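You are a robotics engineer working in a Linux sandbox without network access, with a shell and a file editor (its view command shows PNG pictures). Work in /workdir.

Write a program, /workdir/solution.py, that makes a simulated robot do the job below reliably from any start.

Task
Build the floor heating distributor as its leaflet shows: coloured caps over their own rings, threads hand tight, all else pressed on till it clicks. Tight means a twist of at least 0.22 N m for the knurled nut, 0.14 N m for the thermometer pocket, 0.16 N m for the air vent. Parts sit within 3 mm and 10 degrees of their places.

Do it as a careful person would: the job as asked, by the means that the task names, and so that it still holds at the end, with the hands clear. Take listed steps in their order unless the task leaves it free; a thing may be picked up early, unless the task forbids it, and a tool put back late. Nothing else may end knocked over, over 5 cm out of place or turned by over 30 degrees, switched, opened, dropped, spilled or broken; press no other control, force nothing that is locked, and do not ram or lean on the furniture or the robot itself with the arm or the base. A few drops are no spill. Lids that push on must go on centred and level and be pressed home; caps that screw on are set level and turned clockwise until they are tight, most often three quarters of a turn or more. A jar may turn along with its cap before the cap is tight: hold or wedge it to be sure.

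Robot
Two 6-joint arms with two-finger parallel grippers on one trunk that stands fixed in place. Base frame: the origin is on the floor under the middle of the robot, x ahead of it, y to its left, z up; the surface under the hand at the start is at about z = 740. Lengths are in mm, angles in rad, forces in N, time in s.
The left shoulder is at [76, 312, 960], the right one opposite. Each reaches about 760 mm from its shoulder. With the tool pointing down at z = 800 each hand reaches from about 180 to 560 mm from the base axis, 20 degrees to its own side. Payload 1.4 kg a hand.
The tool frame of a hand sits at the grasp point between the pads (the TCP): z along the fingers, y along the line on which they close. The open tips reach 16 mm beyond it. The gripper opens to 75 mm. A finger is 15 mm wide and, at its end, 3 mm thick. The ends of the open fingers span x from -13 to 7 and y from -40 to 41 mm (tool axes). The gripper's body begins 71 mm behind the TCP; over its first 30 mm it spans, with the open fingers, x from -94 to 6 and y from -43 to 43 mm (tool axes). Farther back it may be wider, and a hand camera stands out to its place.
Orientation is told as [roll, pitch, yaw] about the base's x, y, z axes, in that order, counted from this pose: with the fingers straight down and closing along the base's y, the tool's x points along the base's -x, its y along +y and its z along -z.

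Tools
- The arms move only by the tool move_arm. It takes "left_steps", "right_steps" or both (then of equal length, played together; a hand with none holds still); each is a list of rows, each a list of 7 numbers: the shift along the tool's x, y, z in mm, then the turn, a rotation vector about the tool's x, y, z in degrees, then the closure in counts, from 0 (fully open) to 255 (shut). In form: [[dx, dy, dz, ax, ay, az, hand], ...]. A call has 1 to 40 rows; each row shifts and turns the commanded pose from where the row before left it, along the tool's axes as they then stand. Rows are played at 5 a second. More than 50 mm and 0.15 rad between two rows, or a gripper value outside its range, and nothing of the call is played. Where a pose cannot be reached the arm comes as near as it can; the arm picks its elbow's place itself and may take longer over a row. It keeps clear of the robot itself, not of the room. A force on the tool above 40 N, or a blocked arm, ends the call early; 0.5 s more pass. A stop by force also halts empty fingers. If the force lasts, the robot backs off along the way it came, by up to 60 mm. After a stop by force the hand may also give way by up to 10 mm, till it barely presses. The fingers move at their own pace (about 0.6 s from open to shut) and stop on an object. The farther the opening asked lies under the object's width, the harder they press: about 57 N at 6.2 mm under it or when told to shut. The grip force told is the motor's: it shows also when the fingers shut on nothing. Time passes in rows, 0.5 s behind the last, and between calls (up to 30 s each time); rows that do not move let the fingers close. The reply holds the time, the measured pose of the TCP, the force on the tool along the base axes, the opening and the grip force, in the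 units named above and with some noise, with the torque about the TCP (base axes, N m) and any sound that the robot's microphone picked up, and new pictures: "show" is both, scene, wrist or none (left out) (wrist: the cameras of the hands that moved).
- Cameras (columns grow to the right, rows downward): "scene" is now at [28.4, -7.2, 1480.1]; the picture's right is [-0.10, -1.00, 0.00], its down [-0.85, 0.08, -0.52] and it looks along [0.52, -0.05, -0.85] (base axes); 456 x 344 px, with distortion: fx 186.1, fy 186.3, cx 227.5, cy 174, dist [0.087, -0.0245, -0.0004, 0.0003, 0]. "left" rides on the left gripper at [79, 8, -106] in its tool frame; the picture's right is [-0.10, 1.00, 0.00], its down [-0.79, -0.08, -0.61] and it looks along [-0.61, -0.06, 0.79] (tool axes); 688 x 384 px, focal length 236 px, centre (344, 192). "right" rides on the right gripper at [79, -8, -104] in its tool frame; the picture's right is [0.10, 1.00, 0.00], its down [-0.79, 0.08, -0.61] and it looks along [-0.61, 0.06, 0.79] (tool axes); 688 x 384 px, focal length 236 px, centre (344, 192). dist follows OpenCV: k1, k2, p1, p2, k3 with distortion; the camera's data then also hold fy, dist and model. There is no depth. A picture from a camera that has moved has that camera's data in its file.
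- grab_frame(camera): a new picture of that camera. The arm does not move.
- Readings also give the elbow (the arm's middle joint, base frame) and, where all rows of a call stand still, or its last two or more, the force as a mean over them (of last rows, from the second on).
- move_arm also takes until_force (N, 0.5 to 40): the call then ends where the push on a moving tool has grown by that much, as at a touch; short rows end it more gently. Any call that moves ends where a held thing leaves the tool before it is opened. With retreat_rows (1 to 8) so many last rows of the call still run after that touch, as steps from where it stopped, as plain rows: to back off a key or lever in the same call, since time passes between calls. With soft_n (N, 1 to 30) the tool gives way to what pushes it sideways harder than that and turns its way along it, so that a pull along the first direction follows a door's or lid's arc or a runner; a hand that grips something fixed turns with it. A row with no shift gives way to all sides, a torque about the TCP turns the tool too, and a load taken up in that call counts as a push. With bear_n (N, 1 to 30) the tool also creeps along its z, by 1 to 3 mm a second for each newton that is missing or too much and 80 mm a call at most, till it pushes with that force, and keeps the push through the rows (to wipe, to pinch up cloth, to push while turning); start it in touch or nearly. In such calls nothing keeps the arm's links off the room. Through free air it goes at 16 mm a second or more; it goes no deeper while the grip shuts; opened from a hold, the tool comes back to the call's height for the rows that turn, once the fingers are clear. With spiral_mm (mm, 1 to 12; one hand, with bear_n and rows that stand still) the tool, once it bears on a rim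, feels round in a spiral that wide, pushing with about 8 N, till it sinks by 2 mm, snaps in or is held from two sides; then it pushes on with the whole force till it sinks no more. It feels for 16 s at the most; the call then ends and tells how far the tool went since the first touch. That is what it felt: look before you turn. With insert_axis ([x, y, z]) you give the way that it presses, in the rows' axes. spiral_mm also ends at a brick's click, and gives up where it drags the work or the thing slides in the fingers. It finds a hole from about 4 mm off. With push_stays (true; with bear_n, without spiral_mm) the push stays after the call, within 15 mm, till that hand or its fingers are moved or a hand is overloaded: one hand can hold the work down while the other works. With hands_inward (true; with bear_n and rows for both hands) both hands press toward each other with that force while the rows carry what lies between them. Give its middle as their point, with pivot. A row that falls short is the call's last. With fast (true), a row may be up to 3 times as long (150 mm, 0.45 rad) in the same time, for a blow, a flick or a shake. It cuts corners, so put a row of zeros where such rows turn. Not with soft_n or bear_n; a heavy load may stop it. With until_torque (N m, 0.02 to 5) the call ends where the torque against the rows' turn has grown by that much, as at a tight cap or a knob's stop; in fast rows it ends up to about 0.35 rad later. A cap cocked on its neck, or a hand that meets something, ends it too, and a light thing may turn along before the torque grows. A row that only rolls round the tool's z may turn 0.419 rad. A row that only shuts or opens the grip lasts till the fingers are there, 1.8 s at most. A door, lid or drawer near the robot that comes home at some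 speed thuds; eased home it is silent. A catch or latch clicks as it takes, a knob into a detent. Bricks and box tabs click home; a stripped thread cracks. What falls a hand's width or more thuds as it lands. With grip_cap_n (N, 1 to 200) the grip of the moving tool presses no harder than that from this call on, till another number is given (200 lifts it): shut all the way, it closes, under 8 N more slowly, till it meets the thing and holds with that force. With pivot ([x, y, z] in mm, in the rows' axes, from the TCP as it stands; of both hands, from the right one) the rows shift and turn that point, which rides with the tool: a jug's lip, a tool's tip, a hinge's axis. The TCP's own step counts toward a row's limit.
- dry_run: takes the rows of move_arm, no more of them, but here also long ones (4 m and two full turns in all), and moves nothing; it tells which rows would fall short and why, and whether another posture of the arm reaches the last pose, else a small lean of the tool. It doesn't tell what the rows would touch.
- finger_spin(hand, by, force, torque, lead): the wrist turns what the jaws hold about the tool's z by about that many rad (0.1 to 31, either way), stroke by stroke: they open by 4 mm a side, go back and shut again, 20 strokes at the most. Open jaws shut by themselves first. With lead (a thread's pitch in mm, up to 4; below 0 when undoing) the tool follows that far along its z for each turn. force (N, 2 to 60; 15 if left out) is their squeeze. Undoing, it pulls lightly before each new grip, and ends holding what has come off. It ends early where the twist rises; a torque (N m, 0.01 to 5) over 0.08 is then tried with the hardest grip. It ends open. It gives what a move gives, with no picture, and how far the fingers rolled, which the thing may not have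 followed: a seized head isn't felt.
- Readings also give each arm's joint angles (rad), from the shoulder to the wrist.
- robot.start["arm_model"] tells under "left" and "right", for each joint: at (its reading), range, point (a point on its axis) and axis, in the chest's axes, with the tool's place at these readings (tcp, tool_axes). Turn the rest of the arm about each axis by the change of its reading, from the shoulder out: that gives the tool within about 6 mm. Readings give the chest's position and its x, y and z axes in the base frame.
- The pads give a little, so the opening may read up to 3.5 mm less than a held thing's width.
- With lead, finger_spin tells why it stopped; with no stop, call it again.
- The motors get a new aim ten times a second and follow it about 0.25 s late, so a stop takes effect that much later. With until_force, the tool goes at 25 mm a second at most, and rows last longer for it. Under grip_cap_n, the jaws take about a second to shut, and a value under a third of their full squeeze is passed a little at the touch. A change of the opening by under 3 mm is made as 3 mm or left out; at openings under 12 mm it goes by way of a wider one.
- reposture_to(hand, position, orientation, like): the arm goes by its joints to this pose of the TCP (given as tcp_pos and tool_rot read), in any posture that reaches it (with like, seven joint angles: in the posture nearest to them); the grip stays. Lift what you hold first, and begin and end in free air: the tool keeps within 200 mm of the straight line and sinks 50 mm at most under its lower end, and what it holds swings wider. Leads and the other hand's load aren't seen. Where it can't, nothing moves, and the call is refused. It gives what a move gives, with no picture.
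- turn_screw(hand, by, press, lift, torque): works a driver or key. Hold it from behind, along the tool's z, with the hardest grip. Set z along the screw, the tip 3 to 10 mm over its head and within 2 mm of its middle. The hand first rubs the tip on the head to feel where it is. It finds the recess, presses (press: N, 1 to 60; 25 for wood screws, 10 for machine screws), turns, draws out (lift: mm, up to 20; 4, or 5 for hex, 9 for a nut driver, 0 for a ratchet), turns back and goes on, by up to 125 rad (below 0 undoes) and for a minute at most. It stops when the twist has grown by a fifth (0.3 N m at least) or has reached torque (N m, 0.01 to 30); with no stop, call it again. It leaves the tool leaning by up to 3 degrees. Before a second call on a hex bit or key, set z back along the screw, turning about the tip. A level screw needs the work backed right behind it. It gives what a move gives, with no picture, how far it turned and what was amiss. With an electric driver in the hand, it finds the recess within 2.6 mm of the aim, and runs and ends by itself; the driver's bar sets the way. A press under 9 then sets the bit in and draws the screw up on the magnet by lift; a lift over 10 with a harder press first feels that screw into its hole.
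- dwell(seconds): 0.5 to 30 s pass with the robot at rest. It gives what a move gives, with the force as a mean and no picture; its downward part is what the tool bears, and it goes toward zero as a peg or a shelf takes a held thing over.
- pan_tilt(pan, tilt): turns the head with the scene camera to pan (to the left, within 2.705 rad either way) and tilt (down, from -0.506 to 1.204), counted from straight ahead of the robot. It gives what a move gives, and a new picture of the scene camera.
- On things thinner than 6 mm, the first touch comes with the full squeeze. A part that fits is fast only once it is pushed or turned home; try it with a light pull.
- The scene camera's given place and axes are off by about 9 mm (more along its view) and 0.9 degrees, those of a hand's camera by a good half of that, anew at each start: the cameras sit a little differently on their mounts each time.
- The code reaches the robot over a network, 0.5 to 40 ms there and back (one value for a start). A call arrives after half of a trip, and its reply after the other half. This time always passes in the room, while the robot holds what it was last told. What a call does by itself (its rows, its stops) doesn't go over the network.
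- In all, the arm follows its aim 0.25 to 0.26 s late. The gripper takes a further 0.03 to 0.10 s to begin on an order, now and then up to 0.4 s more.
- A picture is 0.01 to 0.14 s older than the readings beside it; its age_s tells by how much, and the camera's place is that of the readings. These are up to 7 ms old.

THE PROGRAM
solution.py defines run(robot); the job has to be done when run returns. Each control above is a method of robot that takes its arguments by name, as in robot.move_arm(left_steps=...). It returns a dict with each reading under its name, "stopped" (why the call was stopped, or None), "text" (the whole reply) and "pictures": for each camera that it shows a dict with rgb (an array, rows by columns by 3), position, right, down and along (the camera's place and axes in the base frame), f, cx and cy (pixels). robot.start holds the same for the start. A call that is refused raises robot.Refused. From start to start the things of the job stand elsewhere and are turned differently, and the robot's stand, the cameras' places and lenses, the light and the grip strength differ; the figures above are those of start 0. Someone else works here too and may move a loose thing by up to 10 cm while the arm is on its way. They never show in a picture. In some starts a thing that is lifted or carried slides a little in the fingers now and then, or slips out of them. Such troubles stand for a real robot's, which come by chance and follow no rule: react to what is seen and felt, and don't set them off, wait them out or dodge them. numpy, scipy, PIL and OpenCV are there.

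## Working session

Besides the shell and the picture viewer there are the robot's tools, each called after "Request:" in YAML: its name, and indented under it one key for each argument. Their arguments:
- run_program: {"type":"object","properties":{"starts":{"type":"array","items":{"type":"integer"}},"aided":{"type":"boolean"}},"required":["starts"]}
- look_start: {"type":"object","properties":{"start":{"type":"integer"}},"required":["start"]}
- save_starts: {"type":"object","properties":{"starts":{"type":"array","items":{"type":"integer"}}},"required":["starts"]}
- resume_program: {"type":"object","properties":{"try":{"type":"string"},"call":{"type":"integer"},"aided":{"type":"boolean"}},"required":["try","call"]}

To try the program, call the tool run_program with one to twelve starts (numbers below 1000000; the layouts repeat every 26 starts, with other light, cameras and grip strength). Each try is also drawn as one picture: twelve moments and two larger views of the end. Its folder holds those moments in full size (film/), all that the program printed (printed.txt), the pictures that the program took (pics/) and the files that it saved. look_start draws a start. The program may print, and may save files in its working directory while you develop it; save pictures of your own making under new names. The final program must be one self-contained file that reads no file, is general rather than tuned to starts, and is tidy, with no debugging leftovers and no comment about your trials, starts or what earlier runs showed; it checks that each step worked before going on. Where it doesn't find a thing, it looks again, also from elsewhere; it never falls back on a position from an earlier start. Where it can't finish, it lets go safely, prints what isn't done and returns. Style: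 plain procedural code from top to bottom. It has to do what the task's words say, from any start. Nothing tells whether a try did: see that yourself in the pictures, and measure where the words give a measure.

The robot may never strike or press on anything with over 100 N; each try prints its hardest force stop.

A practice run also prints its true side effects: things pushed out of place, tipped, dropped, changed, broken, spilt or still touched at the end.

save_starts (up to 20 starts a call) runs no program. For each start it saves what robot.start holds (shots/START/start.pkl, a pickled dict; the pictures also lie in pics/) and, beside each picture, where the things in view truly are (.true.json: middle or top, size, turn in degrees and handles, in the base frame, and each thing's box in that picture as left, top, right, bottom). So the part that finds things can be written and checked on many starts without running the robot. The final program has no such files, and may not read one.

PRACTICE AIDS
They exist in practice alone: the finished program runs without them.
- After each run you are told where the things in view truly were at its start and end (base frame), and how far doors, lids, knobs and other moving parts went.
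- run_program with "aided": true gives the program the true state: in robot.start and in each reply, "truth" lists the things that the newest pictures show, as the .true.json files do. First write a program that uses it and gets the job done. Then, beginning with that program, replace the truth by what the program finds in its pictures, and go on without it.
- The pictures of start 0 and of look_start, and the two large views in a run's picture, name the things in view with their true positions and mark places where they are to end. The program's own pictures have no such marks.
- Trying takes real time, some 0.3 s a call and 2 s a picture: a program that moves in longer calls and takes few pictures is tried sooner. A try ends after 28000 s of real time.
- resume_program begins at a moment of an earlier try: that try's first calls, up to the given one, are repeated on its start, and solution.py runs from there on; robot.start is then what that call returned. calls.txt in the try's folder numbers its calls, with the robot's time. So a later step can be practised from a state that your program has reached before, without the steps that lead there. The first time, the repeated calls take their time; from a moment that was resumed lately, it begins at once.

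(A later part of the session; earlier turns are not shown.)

```bash
cd /workdir; wc -l src/*; cat src/a_head.py src/b_models.py src/c_arm.py
```

```text
  144 src/a_head.py
  121 src/b_models.py
  241 src/c_arm.py
  274 src/d_see.py
  252 src/e_find.py
  244 src/f_plan.py
   86 src/g_move.py
  169 src/h_survey.py
  302 src/i_skills.py
  123 src/j_run.py
 1956 total
"""Builds the floor heating distributor of the leaflet with both arms.

Everything is worked out in the distributor's frame: the origin lies on the board under the middle
of the bar, x points away from the robot, y to its left and z up.  Lengths are in mm, angles in rad.
A pose is a 4 x 4 matrix; a part's own z runs from its lower end to its upper end.
"""
from itertools import product
from types import SimpleNamespace as Record

import cv2
import numpy as np

DEG = np.pi / 180
EX, EY, EZ = np.eye(3)


# ---------------------------------------------------------------------------------------- geometry

def spin(vector):
    return cv2.Rodrigues(np.asarray(vector, float))[0]


def spin_of(R):
    axis = np.array([R[2, 1] - R[1, 2], R[0, 2] - R[2, 0], R[1, 0] - R[0, 1]]) / 2
    sine, cosine = np.linalg.norm(axis), (np.trace(R[:3, :3]) - 1) / 2
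    if cosine < -0.99:
        return cv2.Rodrigues(np.ascontiguousarray(R[:3, :3]))[0].ravel()
    return axis * np.arctan2(sine, cosine) / max(sine, 1e-12)


def frame(place=(0, 0, 0), turn=(0, 0, 0)):
    T = np.eye(4)
    T[:3, :3] = turn if np.ndim(turn) == 2 else spin(turn)
    T[:3, 3] = place
    return T


def inverse(T):
    return frame(-T[:3, :3].T @ T[:3, 3], T[:3, :3].T)


def carry(T, points):
    return np.asarray(points, float) @ T[:3, :3].T + T[:3, 3]


def nudge(x):
    return frame(x[:3], x[3:6])


def change(A, B):
    """The shift and turn from pose A to pose B, in A's axes."""
    D = inverse(A) @ B
    return np.r_[D[:3, 3], spin_of(D)]


def unit(v):
    v = np.asarray(v, float)
    return v / (np.linalg.norm(v, axis=-1, keepdims=True) + 1e-12)


def length(v):
    return np.linalg.norm(v, axis=-1)


def angle(a, b):
    return np.arccos(np.clip(unit(a) @ unit(b), -1, 1))


def shifted(T, by):
    return frame(by) @ T


def turned(T, about, turn):
    return frame(about, turn) @ frame(-np.asarray(about, float)) @ T


def raised(T, by):
    return shifted(T, (0, 0, by))


# ------------------------------------------------------------------- solids made of convex pieces

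def lathe(stuff, profile, T=np.eye(4), sides=20):
    """A turned body from its (radius, height) profile; with few sides, a prism over these flats."""
    a = (np.arange(sides) + 0.5) * 2 * np.pi / sides
    grow = 1.006 if sides > 8 else 1 / np.cos(np.pi / sides)
    rings = [carry(T, np.c_[grow * r * np.cos(a), grow * r * np.sin(a), np.full(sides, h)]) for r, h in profile]
    return [(stuff, rings[k], rings[k + 1]) for k in range(len(rings) - 1) if profile[k + 1][1] > profile[k][1]]


def block(stuff, x0, x1, y0, y1, z0, z1, T=np.eye(4)):
    low, high = (carry(T, [[x0, y0, z], [x1, y0, z], [x1, y1, z], [x0, y1, z]]) for z in (z0, z1))
    return [(stuff, low, high)]


def bore(radius, T):
    """The mouth of a hole that opens along the z of T."""
    return lathe('bore', [(radius, -0.05), (radius, 0.05)], T)


def moved(pieces, T):
    return [(stuff, carry(T, low), carry(T, high)) for stuff, low, high in pieces]


def solid(pieces):
    """Faces, edges and bounding balls of a list of (stuff, lower ring, upper ring)."""
    planes, balls, ends, faces, stuffs = [], [], [], [], []
    for stuff, low, high in pieces:
        n = len(low)
        nxt = np.roll(np.arange(n), -1)
        middle = (low.mean(0) + high.mean(0)) / 2
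        normals = unit(np.vstack([np.cross(low[nxt] + high[nxt] - low - high, high + high[nxt] - low - low[nxt])]
                                 + [np.cross(ring - ring.mean(0), ring[nxt] - ring.mean(0)).sum(0)
                                    for ring in (high, low)]))
        at = np.vstack([low, high[0], low[0]])
        normals *= np.sign(((at - middle) * normals).sum(1))[:, None]
        planes.append(np.c_[normals, (normals * at).sum(1)])
        balls.append([*middle, length(np.vstack([low, high]) - middle).max()])
        side, top, bottom = normals[:n], np.tile(normals[n], (n, 1)), np.tile(normals[n + 1], (n, 1))
        edges = [(high, high[nxt], top, side), (low, low[nxt], bottom, side), (low[nxt], high[nxt], side, side[nxt])]
        for a, b, one, other in edges[:1] if stuff == 'bore' else edges:
            ends.append(np.stack([a, b], 1))
            faces.append(np.stack([one, other], 1))
            stuffs += [stuff] * n
    faces = np.vstack(faces)
    return Record(pieces=pieces, planes=planes, balls=np.array(balls), ends=np.vstack(ends), faces=faces,
                  stuff=np.array(stuffs), sharp=(faces[:, 0] * faces[:, 1]).sum(1) < 0.75)


def hidden(shape, points, eye, slack=0.25):
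    """Which of the points the shape hides from the eye."""
    out = np.zeros(len(points), bool)
    rays, centres = eye - points, shape.balls[:, :3]
    square = (rays * rays).sum(1)[:, None] + 1e-9
    ahead = rays @ centres.T - (rays * points).sum(1)[:, None]
    t = np.clip(ahead / square, 0, 1)
    apart = (points * points).sum(1)[:, None] - 2 * points @ centres.T + (centres * centres).sum(1)
    near = apart - 2 * t * ahead + t * t * square < (shape.balls[:, 3] + 1) ** 2
    for k in np.flatnonzero(near.any(0)):
        i, planes = np.flatnonzero(near[:, k] & ~out), shape.planes[k]
        rate = rays[i] @ planes[:, :3].T + 1e-9
        t = (planes[:, 3] - slack - points[i] @ planes[:, :3].T) / rate
        out[i[np.where(rate < 0, t, 0).max(1) < np.where(rate > 0, t, 1).min(1)]] = True
    return out


# ------------------------------------------------------------------------ the things of this job

TABLE = -9.0
BOARD = (-160.0, 168.0, -424.0, 474.0)
BENCH = (-420.0, 150.0, -595.0, 625.0)  # the free part of the table
BAR_TOP, SEAT_TOP = 55.4, 69.7
COLOURS = ('red', 'yellow', 'green', 'blue')
SEATS = (93.0, 31.0, -31.0, -93.0)
POCKET_Y, VENT_Y, SPINDLE_Y = 155.0, -155.0, 218.0
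# The wooden holders: x, y, half width, height, bore radius, offset of the bores.
HOLDERS = {'insert': (-100, 405, 46.8, 26, 8.4, 30), 'pocket': (-70, 300, 18.6, 30, 6.4, 0),
           'dial': (-130, 230, 15.4, 33, 3.4, 0), 'vent': (-65, -245, 18.5, 13.5, 6.1, 0)}


def distributor():
    pieces = block('steel', -20, 20, -185, 185, 16.2, BAR_TOP)
    for colour, y in zip(COLOURS, SEATS):
        pieces += lathe('brass', [(11.9, BAR_TOP), (11.9, SEAT_TOP)], frame((0, y, 0)))
        pieces += bore(7.3, frame((0, y, SEAT_TOP)))
        outlet = frame((0, y, 31.3), -90 * DEG * EY)
        pieces += lathe('brass', [(8.3, 20), (8.3, 33)], outlet, 6) + lathe(colour, [(9.3, 33), (9.3, 51.3)], outlet)
        pieces += lathe('brass', [(6.1, 51.3), (6.1, 69.8)], outlet)
    pieces += bore(5.9, frame((0, POCKET_Y, BAR_TOP))) + bore(5.9, frame((0, VENT_Y, BAR_TOP)))
    pipe, neck = frame((0, 0, 35.7), -90 * DEG * EX), frame((0, SPINDLE_Y, 0))
    pieces += lathe('brass', [(15.4, 185), (15.4, 241.2)], pipe) + lathe('brass', [(15.1, 241.2), (15.1, 252.7)], pipe, 6)
    return pieces + lathe('brass', [(8.6, 35.7), (8.6, 59.4)], neck) + block('steel', -3.4, 3.4, -3.4, 3.4, 59.4, 69.2, neck)


def holes(name):
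    """Where the holder for this kind of part has its bores."""
    x, y, *_, offset = HOLDERS[name]
    return sorted({(x + a * offset, y + b * offset) for a in (1, -1) for b in (1, -1)})


def board():
    pieces = block('board', *BOARD, TABLE, 0)
    for name, (x, y, half, height, radius, _) in HOLDERS.items():
        pieces += block('wood', x - half, x + half, y - half, y + half, 0, height)
        for hole in holes(name):
            pieces += bore(radius, frame((*hole, height)))
    return pieces


FIXTURE = solid(distributor() + board())

# A finger's sections along the tool's z: z, x of the edge near the camera, x of the far edge, thickness.
FINGER = np.array([[13, 7.0, -6.7, 1.4], [4, 7.0, -15.0, 3.3], [-5, 6.9, -21.5, 4.8], [-18, 8.7, -29.7, 6.1],
                   [-30, 8.4, -37.5, 11.6], [-50, 9.0, -53.0, 19.3]])
OPEN = 75.0


def gripper(width):
    """The gripper's pieces in the tool's axes, at this opening."""
    sections = [(-72, 9, -62, 26), (-56, 9, -57, 24), *FINGER[::-1], (16, 3, -4, 1.2)]
    pieces = block('black', -94, 8, -52, 52, -101, -68)
    for side in (1, -1):
        rings = [np.array([[near, 0, z], [near, thick, z], [far, thick, z], [far, 0, z]]) for z, near, far, thick in sections]
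        rings = [(ring + width / 2 * EY) * (1, side, 1) for ring in rings]
        pieces += [('black', low, high) for low, high in zip(rings, rings[1:])]
    return pieces


def new_kind(name, pieces, rests):
    """rests: the tilts of its axis, in degrees, in which it can lie still."""
    corners = np.vstack([np.vstack(piece[1:]) for piece in pieces])
    return Record(name=name, shape=solid(pieces), stuff=pieces[0][0], corners=corners, height=round(corners[:, 2].max()),
                  reach=length(corners - (0, 0, corners[:, 2].max() / 2)).max(), rests=rests, holds=None)


FLIPPED = frame(turn=np.pi * EX)
KINDS = {kind.name: kind for kind in [
    new_kind('insert', lathe('brass', [(6.6, 0), (7.3, 1.2), (7.3, 24), (11.3, 24), (11.3, 27), (6.6, 27), (6.6, 45.8)])
             + lathe('steel', [(3.8, 45.8), (3.8, 60)]), (0, 81, 103)),
    new_kind('nut', lathe('steel', [(17, 0), (17, 18)]) + bore(7.3, frame((0, 0, 18))) + bore(12.4, FLIPPED), (0, 90, 180)),
    *[new_kind(colour, lathe(colour, [(18, 0), (18, 19.8), (14.6, 23)]) + bore(4.2, FLIPPED), (0, 90, 180)) for colour in COLOURS],
    new_kind('pocket', lathe('brass', [(4.8, 0), (5.6, 1.2), (5.6, 28)]) + lathe('brass', [(11.65, 28), (11.65, 42)], sides=6)
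             + bore(3.2, frame((0, 0, 42))), (0, 75, 90, 180)),
    new_kind('dial', lathe('steel', [(2.7, 0), (2.7, 31), (20.7, 31), (20.7, 43.7)]), (0, 60, 90, 180)),
    new_kind('vent', lathe('brass', [(5.25, 0), (5.25, 9), (7.2, 9), (15.8, 17.7), (15.8, 53.7), (3.65, 53.7), (3.65, 66)]), (0, 90)),
    new_kind('tip', lathe('black', [(8.3, 0), (8.3, 14.2), (4.5, 16.2)]) + bore(4, FLIPPED), (0, 90, 180)),
    new_kind('handle', block('orange', -8.8, 8.8, -8.8, 8.8, 0, 15.5) + block('orange', -2.9, 2.9, 9.4, 29.7, 3.8, 24)
             + block('orange', -2.9, 2.9, -29.7, -9.4, 3.8, 24) + lathe('bore', [(4.1, -0.05), (4.1, 0.05)], FLIPPED, 4),
             (0, 90, 123, 180)),
]}


def new_seat(name, y, home, loose, mouth, clear=None, twist=0):
    """Heights of the part's lower end: at home, how much higher it stops unfastened, where it has to find its way in,
    and where it is clear of the seat; twist is what makes its thread tight."""
    return Record(kind=KINDS[name], pose=frame((0, y, home)), loose=loose, mouth=mouth, clear=clear or mouth, twist=twist,
                  clicks=name != 'insert' and not twist, part=None, done=False)


def leaflet():
    """The seats, in the order in which they are filled."""
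    return [*[new_seat('insert', y, 45.7, 0, SEAT_TOP) for y in SEATS],
            *[new_seat('nut', y, 60, 4.5, 78.5, 105.7, twist=0.22) for y in SEATS],
            *[new_seat(colour, y, 92.5, 1, 105.7) for colour, y in zip(COLOURS, SEATS)],
            new_seat('pocket', POCKET_Y, 27.4, 4.5, BAR_TOP, twist=0.14), new_seat('vent', VENT_Y, 45.3, 4.5, BAR_TOP, twist=0.16),
            new_seat('dial', POCKET_Y, 38.4, 1, 69.4), new_seat('tip', VENT_Y, 101, 1, 111.3),
            new_seat('handle', SPINDLE_Y, 59.4, 1, 69.2)]


def ground(points):
    """The height of the board or the table under the points."""
    x, y = points[..., 0], points[..., 1]
    return np.where((x > BOARD[0]) & (x < BOARD[1]) & (y > BOARD[2]) & (y < BOARD[3]), 0.0, TABLE)


def middle(kind, pose):
    return carry(pose, (0, 0, kind.height / 2))


def resting(kind, place, yaw, tilt):
    """The pose of a part that rests with its middle over the place and its top tilted toward the yaw."""
    T = frame((place[0], place[1], 0), spin(yaw * EZ) @ spin(tilt * EY)) @ frame((0, 0, -kind.height / 2))
    corners = carry(T, kind.corners)
    floor = BAR_TOP if abs(place[0]) < 20 and abs(place[1]) < 185 else ground(corners)
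    return raised(T, (floor - corners[:, 2]).max())


# ------------------------------------------------------------------------------------ the two arms

JOINT_LOW = np.array([-2.583, -1.536, 0.035, -1.536, 0.035, -2.059])
JOINT_HIGH = np.array([3.019, 2.059, 3.054, 1.536, 3.107, 2.059])
LINK_MASS = np.array([0, 1.47, 0.98, 0.47, 0.40, 0.9])
DOWN = np.diag([-1.0, 1, -1])
WRIST = (-44, 0, -166.3)  # in the tool's axes
PLAY = np.r_[[0.6] * 3, [0.002] * 3]  # what the errors below leave unexplained
GIVE = np.array([0.0034, 0.0037, 0.004, 0.112, 0.115, 0.105])  # of each joint under a load, in rad per N m
# How far an arm may differ from its drawing: joint zeros, sag under each joint's load, its foot, its camera.
ERROR_SPREAD = np.r_[[0.04] * 6, 0.001, 0.003, 0.003, 0.01, 0.02, 0.01, 15, 15, 8, [0.02] * 3, [1.2] * 3, [0.006] * 3]


def chain(side, q):
    """The tool's pose for these joint angles, with a point and the axis of each joint."""
    points = np.array([[60, 0, 960], [80, 0, 960], [80, 0, 1224], [20, 0, 1469], [20, 0, 1543], [20, 0, 1543.0]])
    points += 300 * side * EY
    axes = np.array([-side * EZ, EY, EY, EY, -side * EX, EY])
    R, t = np.eye(3), np.zeros(3)
    for k in range(6):
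        step = spin(axes[k] * q[k])
        t, points[k], axes[k] = t + R @ (points[k] - step @ points[k]), R @ points[k] + t, R @ axes[k]
        R = R @ step
    return frame(t, R) @ frame((64, 133.7 * side, 1543), side * 90 * DEG * EX), points, axes


def joints_for(side, T):
    """The elbow-up joint angles for one or many poses of the tool, and by how much the arm is short of straight."""
    wx, wy, wz = (T[..., :3, :] @ (*WRIST, 1) - (60, 300 * side, 960)).T
    heading = np.arctan2(wy, wx)
    cos, sin = np.cos(heading), np.sin(heading)
    x, z = ((cos * a + sin * b, cos * b - sin * a, c) for a, b, c in (T[..., :3, 0].T, T[..., :3, 2].T))
    pitch = np.arctan2(z[0], z[2]) % (2 * np.pi)
    cos, sin = np.cos(pitch), np.sin(pitch)
    out, up = np.hypot(wx, wy) - 20 - 74 * sin, wz - 74 * cos
    upper, fore = 264, np.hypot(60, 245)
    cosine = (out ** 2 + up ** 2 - upper ** 2 - fore ** 2) / (2 * upper * fore)
    bend = np.arccos(np.clip(cosine, -1, 1))
    shoulder = np.arctan2(out, up) - np.arctan2(fore * np.sin(bend), upper + fore * np.cos(bend))
    elbow = bend + np.arctan2(60, 245)
    roll = np.arctan2(x[1] * (sin * z[0] + cos * z[2]) - z[1] * (sin * x[0] + cos * x[2]), cos * x[0] - sin * x[2])
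    q = [-side * heading, shoulder, elbow, pitch - shoulder - elbow, np.arccos(np.clip(-side * z[1], -1, 1)), -side * roll]
    return np.array(q).T, bend - 5 * np.maximum(cosine - 1, 0)


def joint_loads(side, q):
    """The torque of the arm's own weight about each joint, in N m."""
    T, points, axes = chain(side, q)
    centres = np.vstack([(points[:5] + points[1:]) / 2, carry(T, (-25, 0, -85))])
    lever = np.cumsum((centres * LINK_MASS[:, None])[::-1], 0)[::-1] - points * np.cumsum(LINK_MASS[::-1])[::-1, None]
    return 9.81e-3 * (lever[:, 0] * axes[:, 1] - lever[:, 1] * axes[:, 0])


def foot(arm):
    """From the robot's base frame, as this arm has it, to the distributor's frame."""
    shoulder = frame((60, 300 * arm.side, 920))
    return arm.stand @ shoulder @ nudge(arm.errors[12:18]) @ inverse(shoulder)


def true_joints(arm, q):
    return q + arm.errors[:6] + arm.errors[6:12] * joint_loads(arm.side, q)


def true_pose(arm, q):
    """Where the tool truly is when the motors read q."""
    return foot(arm) @ chain(arm.side, true_joints(arm, q))[0] @ arm.local


def motor_joints(arm, T):
    """What the motors must read for the tool to be at T, and the room left to the joints' ends."""
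    q, bend = joints_for(arm.side, inverse(foot(arm)) @ T @ inverse(arm.local))
    read = 2 * q - true_joints(arm, q)
    return read, min((np.minimum(q, read) - JOINT_LOW).min(), (JOINT_HIGH - np.maximum(q, read)).min(),
                     min(bend, bend + read[2] - q[2]) - 0.2)


def room(arm, T):
    return motor_joints(arm, T)[1]


def tool_pose(arm):
    return true_pose(arm, arm.q)


def held_pose(arm):
    return tool_pose(arm) @ arm.hold


def camera_mount(arm):
    return arm.mount @ nudge(arm.errors[18:24])


def shoulder_of(arm):
    return carry(foot(arm), (60, 300 * arm.side, 960))


def heading_to(arm, place):
    away = np.asarray(place[:2]) - shoulder_of(arm)[:2]
    return np.arctan2(away[1], away[0])


def leaning(place, heading, tilt):
    """The tool's pose with level jaws and the fingers leaning from straight down toward the heading."""
    return frame(place, spin(heading * EZ) @ spin(-tilt * EY) @ DOWN)


def new_arm(name, side):
    mount = frame((79.3, 7.6 * side, -106.3), spin((90 + 5.6 * side) * DEG * EZ) @ spin(-37.7 * DEG * EX))
    return Record(name=name, side=side, mount=mount, stand=np.eye(4), errors=np.zeros(24), local=np.eye(4),
                  sightings=[], agreed=0, command=None, parked=False, grip=0, opening=OPEN,
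                  part=None, hold=None, grasped=None, span=0, makeshift=False, taken_from=None)


def listen(job, reply):
    job.clicked |= any(line.startswith('heard') and ('snap' in line or 'click' in line) for line in reply['text'].splitlines())


def take_readings(job, reply):
    job.reply = reply
    listen(job, reply)
    for arm in job.arms:
        roll, pitch, yaw = reply[arm.name + '_tool_rot']
        arm.read = frame(reply[arm.name + '_tcp_pos'], spin(yaw * EZ) @ spin(pitch * EY) @ spin(roll * EX) @ DOWN)
        arm.q = joints_for(arm.side, arm.read)[0]
        arm.width = reply[arm.name + '_gripper_width']
        arm.force = np.array(reply[arm.name + '_contact_force'])
        arm.torque = np.array(reply[arm.name + '_ft_torque'])


def fit_arm(arm):
    """Finds the arm's errors from all pictures in which its camera's true pose was seen."""
    arm.local = np.eye(4)
    for _ in range(3 if len(arm.sightings) < 8 else 1):
        terms = []
        for q, seen, doubt in arm.sightings:
            T, points, axes = chain(arm.side, true_joints(arm, q))
            camera = T @ camera_mount(arm)
            R, place = camera[:3, :3], camera[:3, 3]
            by_joint = np.vstack([R.T @ np.cross(axes, place - points).T, R.T @ axes.T])
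            by_foot = np.block([[R.T, R.T @ np.cross(np.eye(3), place - (60, 300 * arm.side, 920)).T],
                                [np.zeros((3, 3)), R.T]])
            slope = np.hstack([by_joint, by_joint * joint_loads(arm.side, q), by_foot, np.eye(6)])
            miss = change(foot(arm) @ camera, seen) + slope @ arm.errors
            terms.append((slope, miss, np.linalg.inv(doubt + np.diag(PLAY ** 2))))
        trust = np.ones(len(terms))
        for _ in range(6):
            normal = np.diag(ERROR_SPREAD ** -2.0) + sum(t * J.T @ W @ J for t, (J, _, W) in zip(trust, terms))
            errors = np.linalg.solve(normal, sum(t * J.T @ W @ e for t, (J, e, W) in zip(trust, terms)))
            trust = np.array([1 / (1 + (e - J @ errors) @ W @ (e - J @ errors) / 12) for J, e, W in terms])
        arm.errors = errors
    slope, miss, weight = terms[-1]
    mount = camera_mount(arm)
    arm.local = mount @ nudge(PLAY ** 2 * (weight @ (miss - slope @ errors))) @ inverse(mount)


# -------------------------------------------------------------------------------------------- rows

class Trouble(Exception):
    """A step did not go as it should."""


def play(job, arm, aims, rest=1, expected=(), **options):
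    """Commands the joint angles one after another and then rests some rows; a plain number among them is a new opening.

    Tells why the arm was stopped, if that was for one of the expected reasons."""
    poses, grips = [arm.command], []
    for aim in aims:
        arm.grip = arm.grip if np.ndim(aim) else int(np.clip(round(255 * (1 - aim / OPEN)), 0, 255))
        poses += straight(poses[-1], chain(arm.side, aim)[0], 48, 0.148) if np.ndim(aim) else poses[-1:]
        grips += [arm.grip] * (len(poses) - 1 - len(grips))
    poses, grips = poses + poses[-1:] * rest, grips + [arm.grip] * rest
    steps = [change(a, b) for a, b in zip(poses, poses[1:])]
    rows = [[*step[:3].round(4).tolist(), *(step[3:] / DEG).round(5).tolist(), grip] for step, grip in zip(steps, grips)]
    for first in range(0, len(rows), 40):
        last = min(first + 40, len(rows))
        try:
            take_readings(job, job.robot.move_arm(**{arm.name + '_steps': rows[first:last]}, **options))
        except job.robot.Refused as refusal:
            raise Trouble(f'a move was refused: {refusal}') from None
        arm.command, arm.grip = poses[last], grips[last - 1]
        stop = job.reply['stopped'] or ('out of reach' in job.reply['text'] and 'a pose was out of reach')
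        if stop:
            arm.command = arm.read
            if not any(word in stop for word in expected):
                raise Trouble(stop)
            return stop
    if arm.part is not None and arm.grip == 255 and arm.width < 0.5 * arm.span:
        raise Trouble('the part has left the fingers')
    return None


def aim_of(arm):
    return joints_for(arm.side, arm.command)[0]


def straight(A, B, pace, turn=0.13):
    """Poses along the straight way from A to B, pace mm apart at the most."""
    step = change(A, B)
    n = int(max(1, np.ceil(length(step[:3]) / pace), np.ceil(length(step[3:]) / min(turn, pace / 150))))
    return [A @ nudge(step * k / n) for k in range(1, n + 1)]


def swing(arm, q0, q1, pace):
    """Joint angles along the way from q0 to q1 by the joints, with a gentle start and end."""
    ends = [chain(arm.side, q0 + (q1 - q0) * k / 8)[0] for k in range(9)]
    steps = np.array([change(a, b) for a, b in zip(ends, ends[1:])])
    n = int(np.ceil(8 * max(length(steps[:, :3]).max() / pace, length(steps[:, 3:]).max() / 0.125, 0.1)))
    return [q0 + (q1 - q0) * k / n for k in np.r_[0.5:n, n]]


def line(arm, A, B, pace):
    return [motor_joints(arm, T)[0] for T in straight(A, B, pace)]


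def glide(job, arm, goal, pace=10, **options):
    """Moves the tool in a straight line."""
    return play(job, arm, line(arm, true_pose(arm, aim_of(arm)), goal, pace), **options)


def sweep(job, arm, q):
    """Moves the arm by its joints."""
    arm.local, arm.parked = np.eye(4), False
    play(job, arm, swing(arm, aim_of(arm), q, 40))


def levers(arm, q, point):
    """The torque on each joint, in N m, for each newton along x, y and z at the point."""
    _, points, axes = chain(arm.side, true_joints(arm, q))
    return np.cross(axes @ foot(arm)[:3, :3].T, point - carry(foot(arm), points)) / 1000


def pushing(arm, T, point, force):
    """The command at which the soft joints hold the tool at T while it pushes down at the point with this force.

    Where that is too much for the wrist, the push is slanted to relieve it."""
    q = motor_joints(arm, T)[0]
    lever = levers(arm, q, point)
    relief = max(abs(lever[3, 2]) * force - 3.0, 0) * np.sign(lever[3, 2]) / (lever[3, :2] @ lever[3, :2])
    return q + GIVE * (lever @ np.r_[relief * lever[3, :2], -force])
```

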